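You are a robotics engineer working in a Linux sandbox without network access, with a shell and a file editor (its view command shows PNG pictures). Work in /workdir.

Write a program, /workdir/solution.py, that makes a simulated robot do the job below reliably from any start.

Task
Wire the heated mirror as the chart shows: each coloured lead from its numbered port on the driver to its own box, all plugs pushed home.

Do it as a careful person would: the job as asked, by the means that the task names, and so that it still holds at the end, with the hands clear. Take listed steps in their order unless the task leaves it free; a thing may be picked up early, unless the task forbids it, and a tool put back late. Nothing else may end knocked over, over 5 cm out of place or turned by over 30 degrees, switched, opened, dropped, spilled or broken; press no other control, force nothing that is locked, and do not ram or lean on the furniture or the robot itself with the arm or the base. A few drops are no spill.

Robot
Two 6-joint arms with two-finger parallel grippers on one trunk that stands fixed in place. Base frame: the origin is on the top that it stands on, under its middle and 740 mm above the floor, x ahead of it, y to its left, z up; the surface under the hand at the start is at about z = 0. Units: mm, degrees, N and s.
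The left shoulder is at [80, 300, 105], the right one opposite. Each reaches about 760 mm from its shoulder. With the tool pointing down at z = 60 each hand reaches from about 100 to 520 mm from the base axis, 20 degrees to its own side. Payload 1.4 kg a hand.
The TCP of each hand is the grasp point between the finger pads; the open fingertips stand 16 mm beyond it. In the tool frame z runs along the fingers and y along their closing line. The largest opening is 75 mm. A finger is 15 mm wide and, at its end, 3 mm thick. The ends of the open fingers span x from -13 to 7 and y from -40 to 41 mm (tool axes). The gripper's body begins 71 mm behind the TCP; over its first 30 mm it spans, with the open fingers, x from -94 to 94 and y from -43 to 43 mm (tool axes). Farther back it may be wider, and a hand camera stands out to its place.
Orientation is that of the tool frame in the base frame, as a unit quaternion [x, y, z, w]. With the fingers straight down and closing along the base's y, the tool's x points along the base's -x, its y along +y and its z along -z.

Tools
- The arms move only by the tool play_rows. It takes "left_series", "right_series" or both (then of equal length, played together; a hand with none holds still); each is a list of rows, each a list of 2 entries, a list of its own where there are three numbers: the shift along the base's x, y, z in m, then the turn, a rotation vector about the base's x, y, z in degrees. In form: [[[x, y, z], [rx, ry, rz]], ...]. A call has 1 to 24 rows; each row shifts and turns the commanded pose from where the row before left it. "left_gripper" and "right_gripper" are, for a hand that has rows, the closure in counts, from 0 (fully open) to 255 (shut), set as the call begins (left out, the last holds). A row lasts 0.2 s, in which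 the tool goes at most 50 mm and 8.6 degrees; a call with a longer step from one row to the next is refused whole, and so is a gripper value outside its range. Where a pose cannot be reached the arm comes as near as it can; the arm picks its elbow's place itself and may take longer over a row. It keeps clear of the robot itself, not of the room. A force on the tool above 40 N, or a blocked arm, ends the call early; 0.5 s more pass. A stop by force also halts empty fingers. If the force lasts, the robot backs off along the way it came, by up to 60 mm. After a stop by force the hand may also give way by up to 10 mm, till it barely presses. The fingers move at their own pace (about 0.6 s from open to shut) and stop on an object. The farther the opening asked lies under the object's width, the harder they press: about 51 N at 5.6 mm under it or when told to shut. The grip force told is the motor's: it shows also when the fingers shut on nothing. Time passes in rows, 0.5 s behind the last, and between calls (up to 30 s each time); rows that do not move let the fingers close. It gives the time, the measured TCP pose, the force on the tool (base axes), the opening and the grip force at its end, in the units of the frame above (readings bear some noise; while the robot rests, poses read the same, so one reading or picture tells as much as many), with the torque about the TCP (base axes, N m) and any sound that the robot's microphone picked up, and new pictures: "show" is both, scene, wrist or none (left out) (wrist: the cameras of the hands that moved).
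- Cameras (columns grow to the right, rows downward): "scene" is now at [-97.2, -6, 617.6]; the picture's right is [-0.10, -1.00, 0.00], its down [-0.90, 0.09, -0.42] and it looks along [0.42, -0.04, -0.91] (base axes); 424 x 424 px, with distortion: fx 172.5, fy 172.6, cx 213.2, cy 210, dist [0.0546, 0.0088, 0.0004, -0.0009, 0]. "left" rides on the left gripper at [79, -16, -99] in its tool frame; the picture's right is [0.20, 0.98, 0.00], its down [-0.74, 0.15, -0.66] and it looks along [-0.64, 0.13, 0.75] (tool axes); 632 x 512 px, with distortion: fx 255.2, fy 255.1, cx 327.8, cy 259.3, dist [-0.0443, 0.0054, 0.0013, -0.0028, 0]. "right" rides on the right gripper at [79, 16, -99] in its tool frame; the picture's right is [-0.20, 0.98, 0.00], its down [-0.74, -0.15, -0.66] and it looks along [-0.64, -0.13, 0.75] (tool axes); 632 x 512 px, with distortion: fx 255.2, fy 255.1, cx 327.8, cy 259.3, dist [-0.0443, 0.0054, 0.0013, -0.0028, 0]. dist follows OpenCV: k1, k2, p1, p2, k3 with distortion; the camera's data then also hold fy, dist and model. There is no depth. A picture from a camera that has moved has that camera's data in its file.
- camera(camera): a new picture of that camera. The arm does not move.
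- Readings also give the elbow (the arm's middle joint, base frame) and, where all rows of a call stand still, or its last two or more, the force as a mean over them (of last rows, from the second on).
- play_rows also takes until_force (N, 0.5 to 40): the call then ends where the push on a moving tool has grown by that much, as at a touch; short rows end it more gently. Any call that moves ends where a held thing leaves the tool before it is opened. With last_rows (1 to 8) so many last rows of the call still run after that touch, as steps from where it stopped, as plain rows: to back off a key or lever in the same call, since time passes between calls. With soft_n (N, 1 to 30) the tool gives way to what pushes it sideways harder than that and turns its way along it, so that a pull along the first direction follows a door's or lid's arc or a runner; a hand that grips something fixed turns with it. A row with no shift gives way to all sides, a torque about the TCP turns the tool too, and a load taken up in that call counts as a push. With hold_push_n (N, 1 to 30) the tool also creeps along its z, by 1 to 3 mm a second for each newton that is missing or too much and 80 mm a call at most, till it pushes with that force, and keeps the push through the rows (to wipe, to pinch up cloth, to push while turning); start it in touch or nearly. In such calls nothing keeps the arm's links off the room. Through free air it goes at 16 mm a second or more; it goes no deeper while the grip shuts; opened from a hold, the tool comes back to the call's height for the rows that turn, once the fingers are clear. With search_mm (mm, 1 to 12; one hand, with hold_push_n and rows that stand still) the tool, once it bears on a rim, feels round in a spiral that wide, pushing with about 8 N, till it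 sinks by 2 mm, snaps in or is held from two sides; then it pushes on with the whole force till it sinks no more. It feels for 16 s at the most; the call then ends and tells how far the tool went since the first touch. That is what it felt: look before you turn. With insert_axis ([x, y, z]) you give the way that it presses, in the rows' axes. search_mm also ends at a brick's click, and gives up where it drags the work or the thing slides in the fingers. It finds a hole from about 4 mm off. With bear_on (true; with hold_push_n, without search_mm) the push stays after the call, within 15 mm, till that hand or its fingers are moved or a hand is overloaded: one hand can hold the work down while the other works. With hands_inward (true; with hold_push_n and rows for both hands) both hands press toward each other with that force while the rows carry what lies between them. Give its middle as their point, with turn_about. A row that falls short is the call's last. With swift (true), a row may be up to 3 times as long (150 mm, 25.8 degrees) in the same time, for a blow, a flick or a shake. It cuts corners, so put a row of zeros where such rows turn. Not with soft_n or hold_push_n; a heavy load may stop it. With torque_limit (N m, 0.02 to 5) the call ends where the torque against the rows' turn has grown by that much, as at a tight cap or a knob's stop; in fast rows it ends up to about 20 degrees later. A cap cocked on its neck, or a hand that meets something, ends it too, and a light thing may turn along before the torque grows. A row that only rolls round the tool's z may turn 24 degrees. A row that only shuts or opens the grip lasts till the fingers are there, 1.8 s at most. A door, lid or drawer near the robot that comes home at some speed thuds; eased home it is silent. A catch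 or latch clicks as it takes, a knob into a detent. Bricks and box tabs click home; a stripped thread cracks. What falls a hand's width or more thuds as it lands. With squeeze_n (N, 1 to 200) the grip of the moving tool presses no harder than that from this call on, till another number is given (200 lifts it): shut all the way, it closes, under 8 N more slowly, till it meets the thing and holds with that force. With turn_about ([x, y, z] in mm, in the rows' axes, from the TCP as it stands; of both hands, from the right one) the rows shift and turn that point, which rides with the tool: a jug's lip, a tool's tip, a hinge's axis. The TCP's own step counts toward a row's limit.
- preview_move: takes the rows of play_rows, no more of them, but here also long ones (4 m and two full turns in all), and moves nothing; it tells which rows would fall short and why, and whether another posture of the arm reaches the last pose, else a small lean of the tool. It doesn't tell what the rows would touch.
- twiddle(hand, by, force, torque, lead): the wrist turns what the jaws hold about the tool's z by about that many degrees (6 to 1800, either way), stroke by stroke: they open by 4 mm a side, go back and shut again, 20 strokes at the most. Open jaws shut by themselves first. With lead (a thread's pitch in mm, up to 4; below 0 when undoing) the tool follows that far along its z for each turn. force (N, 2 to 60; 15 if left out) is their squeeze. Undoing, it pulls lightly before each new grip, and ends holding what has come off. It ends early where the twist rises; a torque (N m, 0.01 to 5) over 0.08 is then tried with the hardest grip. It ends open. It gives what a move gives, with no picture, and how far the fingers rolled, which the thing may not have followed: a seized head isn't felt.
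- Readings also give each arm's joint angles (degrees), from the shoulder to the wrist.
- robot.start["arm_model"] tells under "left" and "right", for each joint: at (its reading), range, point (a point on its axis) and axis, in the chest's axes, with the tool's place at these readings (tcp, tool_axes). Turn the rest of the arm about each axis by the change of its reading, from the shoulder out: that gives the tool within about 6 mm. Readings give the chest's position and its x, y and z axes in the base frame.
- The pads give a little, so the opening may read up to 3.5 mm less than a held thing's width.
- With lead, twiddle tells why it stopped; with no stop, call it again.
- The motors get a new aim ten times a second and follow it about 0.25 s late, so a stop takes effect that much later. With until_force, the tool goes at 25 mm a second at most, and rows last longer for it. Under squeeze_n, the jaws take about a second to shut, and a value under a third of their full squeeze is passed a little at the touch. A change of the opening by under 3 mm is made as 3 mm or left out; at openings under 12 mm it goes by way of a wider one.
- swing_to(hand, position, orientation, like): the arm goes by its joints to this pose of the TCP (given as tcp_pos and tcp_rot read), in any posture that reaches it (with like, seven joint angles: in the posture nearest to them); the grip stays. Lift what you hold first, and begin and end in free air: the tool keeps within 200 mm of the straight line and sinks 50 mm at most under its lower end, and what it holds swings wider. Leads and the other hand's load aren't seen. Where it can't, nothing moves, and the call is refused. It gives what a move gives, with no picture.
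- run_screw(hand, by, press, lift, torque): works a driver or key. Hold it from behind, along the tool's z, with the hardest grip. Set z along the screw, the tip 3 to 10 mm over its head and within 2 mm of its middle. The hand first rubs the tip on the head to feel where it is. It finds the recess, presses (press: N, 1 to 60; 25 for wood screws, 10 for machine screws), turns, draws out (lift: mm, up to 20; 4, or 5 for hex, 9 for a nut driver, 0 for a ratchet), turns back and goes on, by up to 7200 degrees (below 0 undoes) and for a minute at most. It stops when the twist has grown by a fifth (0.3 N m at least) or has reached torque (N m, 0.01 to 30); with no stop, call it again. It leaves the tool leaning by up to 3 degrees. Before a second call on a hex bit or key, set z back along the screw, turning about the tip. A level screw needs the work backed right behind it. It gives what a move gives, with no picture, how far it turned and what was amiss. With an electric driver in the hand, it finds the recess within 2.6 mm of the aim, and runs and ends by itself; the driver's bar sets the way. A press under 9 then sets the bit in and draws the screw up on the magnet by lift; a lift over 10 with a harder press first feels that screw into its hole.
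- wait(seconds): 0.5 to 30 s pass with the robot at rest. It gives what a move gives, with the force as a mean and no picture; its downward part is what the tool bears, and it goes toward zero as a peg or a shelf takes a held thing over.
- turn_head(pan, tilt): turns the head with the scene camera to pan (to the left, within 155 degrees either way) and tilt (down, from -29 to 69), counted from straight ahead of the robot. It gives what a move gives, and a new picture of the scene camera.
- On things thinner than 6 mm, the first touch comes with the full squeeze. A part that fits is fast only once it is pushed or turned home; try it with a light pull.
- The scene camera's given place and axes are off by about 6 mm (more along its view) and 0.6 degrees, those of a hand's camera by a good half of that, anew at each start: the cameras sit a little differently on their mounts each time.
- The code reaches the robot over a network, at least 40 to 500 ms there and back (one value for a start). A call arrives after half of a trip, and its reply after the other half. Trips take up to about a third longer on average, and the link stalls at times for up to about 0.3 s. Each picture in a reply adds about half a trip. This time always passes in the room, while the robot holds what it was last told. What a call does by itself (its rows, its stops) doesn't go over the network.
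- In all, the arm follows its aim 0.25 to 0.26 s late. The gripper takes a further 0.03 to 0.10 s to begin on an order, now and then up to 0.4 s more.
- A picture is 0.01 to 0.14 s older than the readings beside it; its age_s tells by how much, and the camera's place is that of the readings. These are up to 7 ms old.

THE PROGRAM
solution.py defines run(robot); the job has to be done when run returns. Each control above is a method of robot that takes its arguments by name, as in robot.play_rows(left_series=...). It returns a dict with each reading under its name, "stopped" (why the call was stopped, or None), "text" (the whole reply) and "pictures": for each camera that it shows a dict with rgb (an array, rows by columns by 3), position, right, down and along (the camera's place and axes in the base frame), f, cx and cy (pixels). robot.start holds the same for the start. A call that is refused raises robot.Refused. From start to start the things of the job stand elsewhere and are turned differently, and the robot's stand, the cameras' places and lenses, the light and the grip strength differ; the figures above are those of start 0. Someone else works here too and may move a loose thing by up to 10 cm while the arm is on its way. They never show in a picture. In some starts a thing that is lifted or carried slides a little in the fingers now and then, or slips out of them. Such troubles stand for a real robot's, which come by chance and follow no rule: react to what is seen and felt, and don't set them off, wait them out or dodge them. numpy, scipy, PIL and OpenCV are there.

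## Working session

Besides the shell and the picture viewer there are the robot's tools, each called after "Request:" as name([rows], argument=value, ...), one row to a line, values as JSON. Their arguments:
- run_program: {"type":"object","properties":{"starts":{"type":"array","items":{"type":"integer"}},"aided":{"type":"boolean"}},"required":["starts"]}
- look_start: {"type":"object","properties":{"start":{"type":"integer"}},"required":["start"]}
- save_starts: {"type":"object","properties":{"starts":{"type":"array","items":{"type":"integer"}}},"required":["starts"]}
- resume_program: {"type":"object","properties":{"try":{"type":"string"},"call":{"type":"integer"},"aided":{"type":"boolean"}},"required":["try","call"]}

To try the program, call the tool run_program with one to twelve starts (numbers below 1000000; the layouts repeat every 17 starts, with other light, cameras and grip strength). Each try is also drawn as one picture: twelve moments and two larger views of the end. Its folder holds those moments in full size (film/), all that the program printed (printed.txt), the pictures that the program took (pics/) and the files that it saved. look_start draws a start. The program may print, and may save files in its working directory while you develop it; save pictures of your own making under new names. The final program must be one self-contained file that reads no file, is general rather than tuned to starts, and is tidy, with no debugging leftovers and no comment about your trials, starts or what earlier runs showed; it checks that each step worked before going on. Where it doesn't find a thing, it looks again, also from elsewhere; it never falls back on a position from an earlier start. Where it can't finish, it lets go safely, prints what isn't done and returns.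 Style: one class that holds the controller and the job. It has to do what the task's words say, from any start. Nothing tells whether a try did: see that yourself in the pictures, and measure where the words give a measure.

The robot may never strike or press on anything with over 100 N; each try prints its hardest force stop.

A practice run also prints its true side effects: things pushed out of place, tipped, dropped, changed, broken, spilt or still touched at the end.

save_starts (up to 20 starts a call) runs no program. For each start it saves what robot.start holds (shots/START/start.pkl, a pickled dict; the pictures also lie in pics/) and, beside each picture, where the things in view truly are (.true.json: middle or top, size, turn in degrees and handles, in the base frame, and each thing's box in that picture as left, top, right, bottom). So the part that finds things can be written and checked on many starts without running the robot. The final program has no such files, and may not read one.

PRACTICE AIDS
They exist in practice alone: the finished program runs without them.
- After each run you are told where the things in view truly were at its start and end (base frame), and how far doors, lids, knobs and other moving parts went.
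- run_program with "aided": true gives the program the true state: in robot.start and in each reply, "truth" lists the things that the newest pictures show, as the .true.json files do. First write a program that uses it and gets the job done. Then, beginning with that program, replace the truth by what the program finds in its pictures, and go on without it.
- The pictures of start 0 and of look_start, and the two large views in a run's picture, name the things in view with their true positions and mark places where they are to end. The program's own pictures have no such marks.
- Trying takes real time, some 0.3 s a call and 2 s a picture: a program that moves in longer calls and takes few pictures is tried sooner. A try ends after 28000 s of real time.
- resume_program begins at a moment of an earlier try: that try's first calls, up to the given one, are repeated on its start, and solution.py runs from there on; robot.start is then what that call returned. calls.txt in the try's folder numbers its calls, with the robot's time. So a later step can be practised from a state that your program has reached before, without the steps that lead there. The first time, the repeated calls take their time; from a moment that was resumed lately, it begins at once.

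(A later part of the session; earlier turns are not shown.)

```bash
cd /workdir && cat > t33.py <<'EOF'
import re,glob,sys,numpy as np
np.set_printoptions(precision=1,suppress=True,linewidth=200)
def nums(s): return np.array([float(x) for x in re.findall(r'-?\d+\.?\d*',s)])
out=[]
for f in sorted(glob.glob('runs/%s*/trace.txt'%sys.argv[1])):
    last=None;L=open(f).read().split('\n')
    for i,l in enumerate(L):
        if 'INSERT' in l: tag=' '.join(l.split()[3:9]).replace('lean ','')
        m=re.search(r' at \[(.*?)\] true \[(.*?)\]',l)
        if m: last=(nums(m.group(1)),nums(m.group(2)))
        if ' push 14' in l and last:
            nx=[x for x in L[i+1:i+8] if ' at [' in x or 'SEATED' in x][0];m=re.search(r' at \[(.*?)\] true \[(.*?)\]',nx)
            res='SNAP' if 'SEATED' in nx else None
            if m: b,t=nums(m.group(1)),nums(m.group(2));res=('in  ' if b[0]-last[0][0]>4 else 'MISS')+' bel %s true %s'%(b[:3],t)
            out.append((res or '?','%-22s bel %s true %s'%(tag,last[0][:3],last[1])))
for r,s in sorted(out,key=lambda o:o[0][:2]): print(re.sub(' +',' ',s+' -> '+r).replace('[ ','['))
EOF
python3 t33.py 025 | cut -c1-130
```

```text
green right 4 LAMP B lean bel [-13.1 0.1 0.8] true [-11.2 0.6 -1. ] -> MISS bel [-11.6 0.1 -1.2] true [-10.2 0.7 -3. ]
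green right 4 LAMP B lean bel [-12. 0.2 -1.9] true [-10.2 0.7 -4. ] -> MISS bel [-11.7 -0.4 -3.4] true [-10.1 -0.2 -6. ]
green right 4 LAMP B lean bel [-11.5 -0.2 1.8] true [-10.1 -0.2 0. ] -> MISS bel [-11.8 -1.1 -1.1] true [-9.9 -1.2 -3. ]
green right 4 LAMP B lean bel [-12.2 0.7 0.5] true [-10.2 0.7 -2. ] -> MISS bel [-11.6 -0.2 -1.1] true [-10.1 -0.2 -3. ]
green right 4 LAMP B lean bel [-13.4 0.3 -1.1] true [-12.2 0.4 -3. ] -> MISS bel [-11.4 0.4 -0.9] true [-10.1 -0.2 -3. ]
yellow right 6 1 10 bel [-10.4 0.6 1.2] true [-10.4 -0.4 2.1] -> MISS bel [-7.4 0.2 0.7] true [-7.3 -0.9 1.2]
yellow left 0 1 0 bel [-7.3 1.1 0.6] true [-7.5 -0.2 0. ] -> MISS bel [-9. -0.3 0.4] true [-5.3 -0.8 -1. ]
blue right 7 SENSOR -30 bel [-14.7 0.2 0.3] true [-13.1 0.4 -0.9] -> MISS bel [-12.6 3.5 -0. ] true [-10.5 3.1 -0.5]
blue right 7 SENSOR -30 bel [-14.4 0.4 -1.5] true [-13.9 0.4 -3.2] -> MISS bel [-12.3 -0.3 -2. ] true [-10.6 -0.8 -3.9]
blue right 7 SENSOR -30 bel [-14.4 -1. -0.3] true [-13.9 -0.6 -1.5] -> MISS bel [-12.3 1.6 3.2] true [-10.5 2.1 1.2]
red right 6 3 -10 bel [-12.1 -0.4 -0. ] true [-12.2 -1.4 -1.3] -> MISS bel [-8.7 -2. -3.6] true [-8.9 -2.3 -4.5]
red right 6 3 -10 bel [-11.3 0.2 -0.3] true [-11.4 -0.1 -2. ] -> MISS bel [-8.8 -0.8 -5.3] true [-8.9 -1.8 -7.4]
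yellow left 0 LAMP A lean bel [-11. -0.1 0. ] true [-9. -1. -2.] -> MISS bel [-11. 1.4 -2.8] true [-9. 0. -4.]
yellow left 0 LAMP A lean bel [-13. 0.3 -1.6] true [-11. -0.9 -3. ] -> MISS bel [-10.8 2. -5.4] true [-9. 1. -7.]
green right 4 LAMP B lean bel [-12.2 -0.2 0.8] true [-9.4 -1. -2. ] -> MISS bel [-12.2 -0.3 -2.3] true [-9.4 -1. -5. ]
green right 4 LAMP B lean bel [-12.7 0.5 -2.6] true [-9.4 -0. -5. ] -> MISS bel [-12.5 0.2 -3.5] true [-9.4 -0. -6. ]
blue left 2 2 0 bel [-14.8 0.2 -0.4] true [-13.1 0.1 -1. ] -> MISS bel [-13.2 -0.2 -3.7] true [-11.1 -0.9 -5. ]
blue left 2 2 0 bel [-17. -0.4 -1.6] true [-15.1 -0.8 -3. ] -> MISS bel [-13.1 -0.5 -2.8] true [-11.1 -0.9 -4. ]
blue left 2 2 0 bel [-16.4 0.5 0.7] true [-14.1 0.1 -1. ] -> MISS bel [-13.1 -1. -2.1] true [-11.2 -1.9 -3. ]
red right 4 3 0 bel [-13.4 -0.7 -0.4] true [-11.9 -1.9 -1. ] -> MISS bel [-10.9 2.4 -3.1] true [-8.8 2. -4. ]
red right 4 3 0 bel [-12. -0.8 -2.1] true [-9.9 -1.9 -3. ] -> MISS bel [-11.1 -0.9 -3.1] true [-8.9 -2. -4. ]
red right 4 3 0 bel [-11.1 -0.6 -1.4] true [-8.9 -1. -2. ] -> MISS bel [-11.1 -0.7 -3. ] true [-8.9 -2. -4. ]
red right 4 3 0 bel [-11. -0.2 -1.2] true [-8.9 -1. -2. ] -> MISS bel [-11.3 -0.6 -3.1] true [-8.9 -2. -4. ]
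red right 4 3 0 bel [-11.2 0.5 -1.5] true [-9.9 0.1 -2. ] -> MISS bel [-12.3 0.3 -1.8] true [-10.9 -0.9 -3. ]
red right 4 3 0 bel [-12.8 -0.2 1.3] true [-10.9 -0.9 1. ] -> MISS bel [-9. -0.3 3.6] true [-6.9 -1. 4. ]
red right 4 3 0 bel [-11.5 -0.1 -1.7] true [-8.9 -1. -3. ] -> MISS bel [-11.4 -1. -3.6] true [-8.9 -2. -5. ]
green left 0 LAMP B lean bel [-12. 0.1 -0.6] true [-8.4 1.5 -2.6] -> MISS bel [-11.7 1.4 -4.8] true [-8.4 2.6 -6.6]
green left 0 LAMP B lean bel [-12. -0.2 -2.6] true [-8.4 1.1 -4. ] -> MISS bel [-11.6 1. -5.3] true [-8.4 2.2 -7.9]
green left 0 LAMP B lean bel [-11.5 -0.2 1.2] true [-8.4 1.3 -0.4] -> MISS bel [-11.5 2.9 -2.5] true [-8.4 4.7 -4.2]
green left 0 LAMP B lean bel [-11.8 -0.2 0.2] true [-9.4 0.5 -0.9] -> MISS bel [-11.1 1.3 -3.1] true [-8.4 2.5 -4.3]
green left 0 LAMP B lean bel [-12.4 -0.1 -2.4] true [-10.4 1.1 -4. ] -> MISS bel [-10.9 2.6 -5.3] true [-8.4 4. -6.9]
yellow right 6 1 30 bel [-13. 0. -0.4] true [-13.3 2.2 -2.4] -> MISS bel [-9.1 -0.4 -4.9] true [-9.3 1.9 -6.9]
yellow right 6 1 30 bel [-11.7 0.3 -2. ] true [-12.3 3.4 -4.3] -> MISS bel [-9. -1.9 -8.2] true [-9.3 0.8 -10.8]
yellow left 0 LAMP A lean bel [-12.1 -1. 0. ] true [-10. -0.9 -2. ] -> MISS bel [-12.2 -1.1 -3.5] true [-10. -0.9 -6. ]
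yellow left 0 LAMP A lean bel [-12.3 0.4 -1.2] true [-10. 1.1 -4. ] -> MISS bel [-12.1 -1.3 -2.7] true [-10. -0.9 -5. ]
yellow left 0 LAMP A lean bel [-11.5 0.8 1.8] true [-10. 1.1 -1. ] -> MISS bel [-11.8 0.8 0.2] true [-10. 1.1 -2. ]
yellow left 0 LAMP A lean bel [-12.2 0.1 -0.6] true [-11. 0.1 -2. ] -> MISS bel [-11.4 -1.2 -0.2] true [-10. -0.9 -2. ]
yellow left 0 LAMP A lean bel [-12.3 0.7 -2. ] true [-10. 1.1 -4. ] -> MISS bel [-12.1 -0.8 -5.5] true [-10. -0.9 -8. ]
green right 4 4 0 bel [-11.4 0. -1.1] true [-11.5 -0.2 -1. ] -> SNAP
green right 4 LAMP B lean bel [-11.9 -0.3 3.2] true [-9.4 -1. 1. ] -> SNAP
blue left 0 2 -10 bel [-16.3 -0.1 -0.5] true [-12.1 -0.7 -1.1] -> SNAP
green right 4 4 0 bel [-11.8 -0.1 -0.5] true [-12.9 -0.6 0. ] -> SNAP
green left 0 4 -10 bel [-12.7 -0. 0.3] true [-10.6 1.2 -0.8] -> SNAP
green left 0 LAMP B lean bel [-10.2 -1.1 2.2] true [-7.4 0.3 1.3] -> SNAP
green right 4 LAMP B lean bel [-12.1 -0.1 1. ] true [-11. -0.4 -1. ] -> in bel [-6.6 -0.9 2.4] true [-4.8 -1.2 1. ]
blue left 0 2 0 bel [-17. -0.3 0. ] true [-14.4 -1.3 0. ] -> in bel [-4. 0.1 1. ] true [-1.2 -0.7 1. ]
red right 6 3 -10 bel [-10.5 0.5 2.6] true [-10.5 -0.3 -0. ] -> in bel [-3.6 -0.6 3.2] true [-4.2 -1.2 0.8]
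yellow right 4 1 10 bel [-12.9 -0.4 -0.4] true [-12.4 -1. -0.8] -> in bel [-5.1 0.2 1.4] true [-4.4 -0.8 1.2]
yellow left 0 LAMP A lean bel [-10.8 0.4 2.6] true [-9. -1. 1.] -> in bel [-5.8 0.7 3.2] true [-4. -0.1 2. ]
green left 1 4 -30 bel [-12.1 -0.8 0.4] true [-11.6 -0.9 1.8] -> in bel [-4.4 -0.5 0. ] true [-3.6 -1. 1.7]
blue right 5 SENSOR 0 bel [-14.7 -0.6 0.5] true [-12.7 -1.8 1. ] -> in bel [-3.8 0.7 0.7] true [-1.7 0. 1. ]
red right 4 3 0 bel [-13.1 -0.6 0.9] true [-11.9 -0.9 1. ] -> in bel [-4.8 -0.1 1.3] true [-2.9 -1.1 1. ]
red right 4 3 0 bel [-12.4 0.4 0.5] true [-10.9 0.1 0. ] -> in bel [-5.1 0.1 1.5] true [-2.9 -1.1 1. ]
red right 4 3 0 bel [-13.5 0.1 2.1] true [-10.9 -0.9 1. ] -> in bel [-5.2 0.1 1.5] true [-2.9 -1.1 1. ]
red right 4 3 0 bel [-12.6 0.5 -0.3] true [-9.9 -0.9 -1. ] -> in bel [-5.4 0.1 1.8] true [-2.9 -1.1 1. ]
red right 4 3 0 bel [-10.7 0.1 -1.8] true [-8.9 -1. -2. ] -> in bel [-5.1 -0.1 1.1] true [-3.9 -1. 0. ]
red right 4 3 0 bel [-11.2 0.4 1.4] true [-8.9 0. 0. ] -> in bel [-5.8 -0.2 0.9] true [-3.9 -1. 0. ]
red right 4 3 0 bel [-11.8 -0.3 0.5] true [-8.9 -1. -1. ] -> in bel [-5.5 0.2 1.5] true [-2.9 -1.1 1. ]
red right 4 3 0 bel [-13.4 -0.7 2.2] true [-10.9 -1.9 1. ] -> in bel [-5.7 0. 1.4] true [-2.9 -1.1 0. ]
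red right 4 3 0 bel [-10.8 0.3 1. ] true [-8.9 -1. 0. ] -> in bel [-5.9 -0.1 1.7] true [-3.9 -1. 1. ]
red right 4 3 0 bel [-12.5 0.4 0.5] true [-9.9 -0.9 0. ] -> in bel [-4.7 0.3 2.3] true [-2.9 -1.1 1. ]
red right 4 3 0 bel [-11.2 0.3 2.2] true [-8.9 -1. 1. ] -> in bel [-4.8 0.3 2.6] true [-1.9 -1.1 2. ]
red left 0 3 -20 bel [-11.3 -0.6 0.7] true [-8.9 0. 0. ] -> in bel [-5.9 -0.9 2.1] true [-2.9 -0.4 0.9]
yellow right 4 1 30 bel [-10.1 0.1 0.3] true [-12.4 0.7 3. ] -> in bel [-3.9 0.4 2.5] true [-6.4 1.3 6.2]
yellow left 0 1 0 bel [-11.5 0. 0.3] true [-10.4 0.1 0. ] -> in bel [-6.2 -0.7 0.9] true [-4.4 -0. 0. ]
```

```bash
cd /workdir && cat > t34.py <<'EOF'
import re,glob,sys,numpy as np
np.set_printoptions(precision=1,suppress=True,linewidth=200)
def nums(s): return np.array([float(x) for x in re.findall(r'-?\d+\.?\d*',s)])
R=[]
for f in sorted(glob.glob('runs/%s*/trace.txt'%sys.argv[1])):
    cur=None
    for l in open(f):
        if ' plan ' in l: fr=nums(re.search(r'from \[(.*?)\]',l).group(1))
        if 'INSERT' in l: cur=[];R.append((f.split('/')[1][9:],l.split()[3:9],fr,cur))
        if any(k in l for k in('push','LAY','FAILED','SEATED')): cur=None
        m=re.search(r' at \[(.*?)\] true \[(.*?)\] (\d+) held \[(.*?)\]',l)
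        if m and cur is not None: b,t,h=nums(m.group(1)),nums(m.group(2)),nums(m.group(4));cur.append([*(b[:3]-t),b[4],90-int(m.group(3)),*h])
X=[]
for st,tag,fr,cur in R:
    if len(cur)>=3:
        c=np.mean(cur[1:],0);g=int(tag[2])%4;on=abs(fr[1])<199;X.append([int(st),g,on,*c])
X=np.array(X)
for on in (1,0):
  for fw in (1,0):
    Y=X[(X[:,2]==on)&((X[:,1]==0)==fw)]
    if len(Y)<2: continue
    print('glass',on,'fwd',fw,'n',len(Y),'z err mean %.1f sd %.1f'%(Y[:,5].mean(),Y[:,5].std()),'y sd %.1f'%Y[:,4].std())
    tr=.6 if on else .85
    for t in (0,.2,.4,.6,.8,1): e=Y[:,5]+(t-tr)*Y[:,10];print('   trust',t,'mean %.1f sd %.2f'%(e.mean(),e.std()),end='')
    print()
for r in X[X[:,1]==0][:, [0,2,5,6,7,8,10,11]]: print(r,end=' ')
EOF
python3 t34.py 025 | sed -E 's/ +/ /g'
```

```text
glass 1 fwd 1 n 36 z err mean 1.4 sd 1.4 y sd 0.7
 trust 0 mean 0.3 sd 1.12 trust 0.2 mean 0.7 sd 1.19 trust 0.4 mean 1.0 sd 1.28 trust 0.6 mean 1.4 sd 1.41 trust 0.8 mean 1.7 sd 1.56 trust 1 mean 2.0 sd 1.72
glass 1 fwd 0 n 3 z err mean 0.7 sd 0.7 y sd 0.4
 trust 0 mean 0.8 sd 1.09 trust 0.2 mean 0.8 sd 0.93 trust 0.4 mean 0.7 sd 0.81 trust 0.6 mean 0.7 sd 0.75 trust 0.8 mean 0.6 sd 0.77 trust 1 mean 0.5 sd 0.86
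glass 0 fwd 1 n 4 z err mean 2.3 sd 0.4 y sd 0.5
 trust 0 mean 1.1 sd 0.49 trust 0.2 mean 1.4 sd 0.30 trust 0.4 mean 1.7 sd 0.15 trust 0.6 mean 1.9 sd 0.18 trust 0.8 mean 2.2 sd 0.35 trust 1 mean 2.5 sd 0.54
glass 0 fwd 0 n 5 z err mean 0.5 sd 0.9 y sd 1.0
 trust 0 mean 0.1 sd 1.38 trust 0.2 mean 0.2 sd 1.17 trust 0.4 mean 0.3 sd 0.99 trust 0.6 mean 0.4 sd 0.88 trust 0.8 mean 0.5 sd 0.85 trust 1 mean 0.6 sd 0.91
[ 0. 1. 0.7 -0.1 2.9 -2.3 1.3 -4.6] [ 0. 1. 0.5 -0.2 4. -0.4 0.6 -4.5] [ 0. 1. -0.4 0.1 2.6 -3.6 0.7 -1.2] [ 0. 1. 2. 0.2 2. 0.4 0.2 -0.4] [ 0. 1. 1.9 0.1 0.2 -0.7 1. -3.4] [ 0. 1. 8. 1.3 -27. 4.1 5.5 17.8] [ 0. 1. 0. -0.1 0. -1.1 0.8 -2.4] [ 0. 0. 1.8 0. -0.6 0.8 -0.1 -0.5] [ 1. 1. 0.4 -0.2 1. -0.8 1.3 -1.6] [ 1. 0. 2.1 0. 0.4 -1.8 1.5 -0.2] [ 1. 1. 1.1 -0. 0.3 -0.1 0.8 -0.2] [ 1. 1. 2.1 -0.1 0.2 -0.6 1.2 -0.3] [ 1. 0. 2.2 0.1 1. -1.3 1.2 0.4] [ 1. 1. 0.5 -0.2 0. -3.8 1.4 0.4] [ 1. 1. 0.7 0.4 0.8 -1.8 1.4 0.6] [ 1. 1. 0.8 0.1 1. -1. 0.8 0.3] [ 1. 1. 0.7 -0.1 0.5 -1.9 1.4 0.5] [ 1. 1. 1.1 0.1 -1. -2.6 1.7 -0.6] [ 1. 1. 0.7 0. -1. -2.4 0.1 -1.4] [ 1. 1. 0.8 0. 1. -1.8 1. 1.1] [ 1. 1. 1. 0. 1.5 -3. 2.3 2.1] [12. 1. 0.5 -0. -0.8 -1.1 1.7 -1.5] [12. 1. 1.1 -0.1 -2. -0.3 1.1 -2.9] [12. 1. 0.8 -0. 1. -2. 1.4 1.1] [12. 1. 0.3 0. -1. -3.2 2.4 4.1] [12. 1. -0.7 -0.3 1.8 0.1 2.2 3.9] [ 4. 1. 1.2 -0.1 0.2 -2.3 1.4 1.3] [ 4. 1. 1.9 0. 1. -2.7 1.2 0. ] [ 4. 1. 1.1 0. 0.2 -2.6 0.9 -2.6] [ 4. 1. 3.7 0.3 1.9 2.2 2. -5.5] [ 4. 1. 0.7 0.2 -1.5 0.4 2.1 -1.5] [ 4. 0. 2.9 0.1 1.2 -3.8 2.8 2.7] [ 4. 1. 2.1 0.1 0.5 -4. 2.5 1.8] [ 4. 1. 2.4 0.2 0.7 -3.6 2.4 1.6] [ 4. 1. 2.4 0. 1.2 -4.3 3.6 2.4] [ 4. 1. 1.2 0.1 1.4 -2.7 2.1 1.4] [ 4. 1. 2.1 -0.1 1. -3.4 2.3 1.9] [ 4. 1. 1.8 0.3 -1.8 -4.5 4.1 4.3] [ 4. 1. 1.1 1.1 1.8 -4.3 3.1 3.7] [ 4. 1. 1.9 0.2 1.3 -4. 2.7 1.5] 
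```

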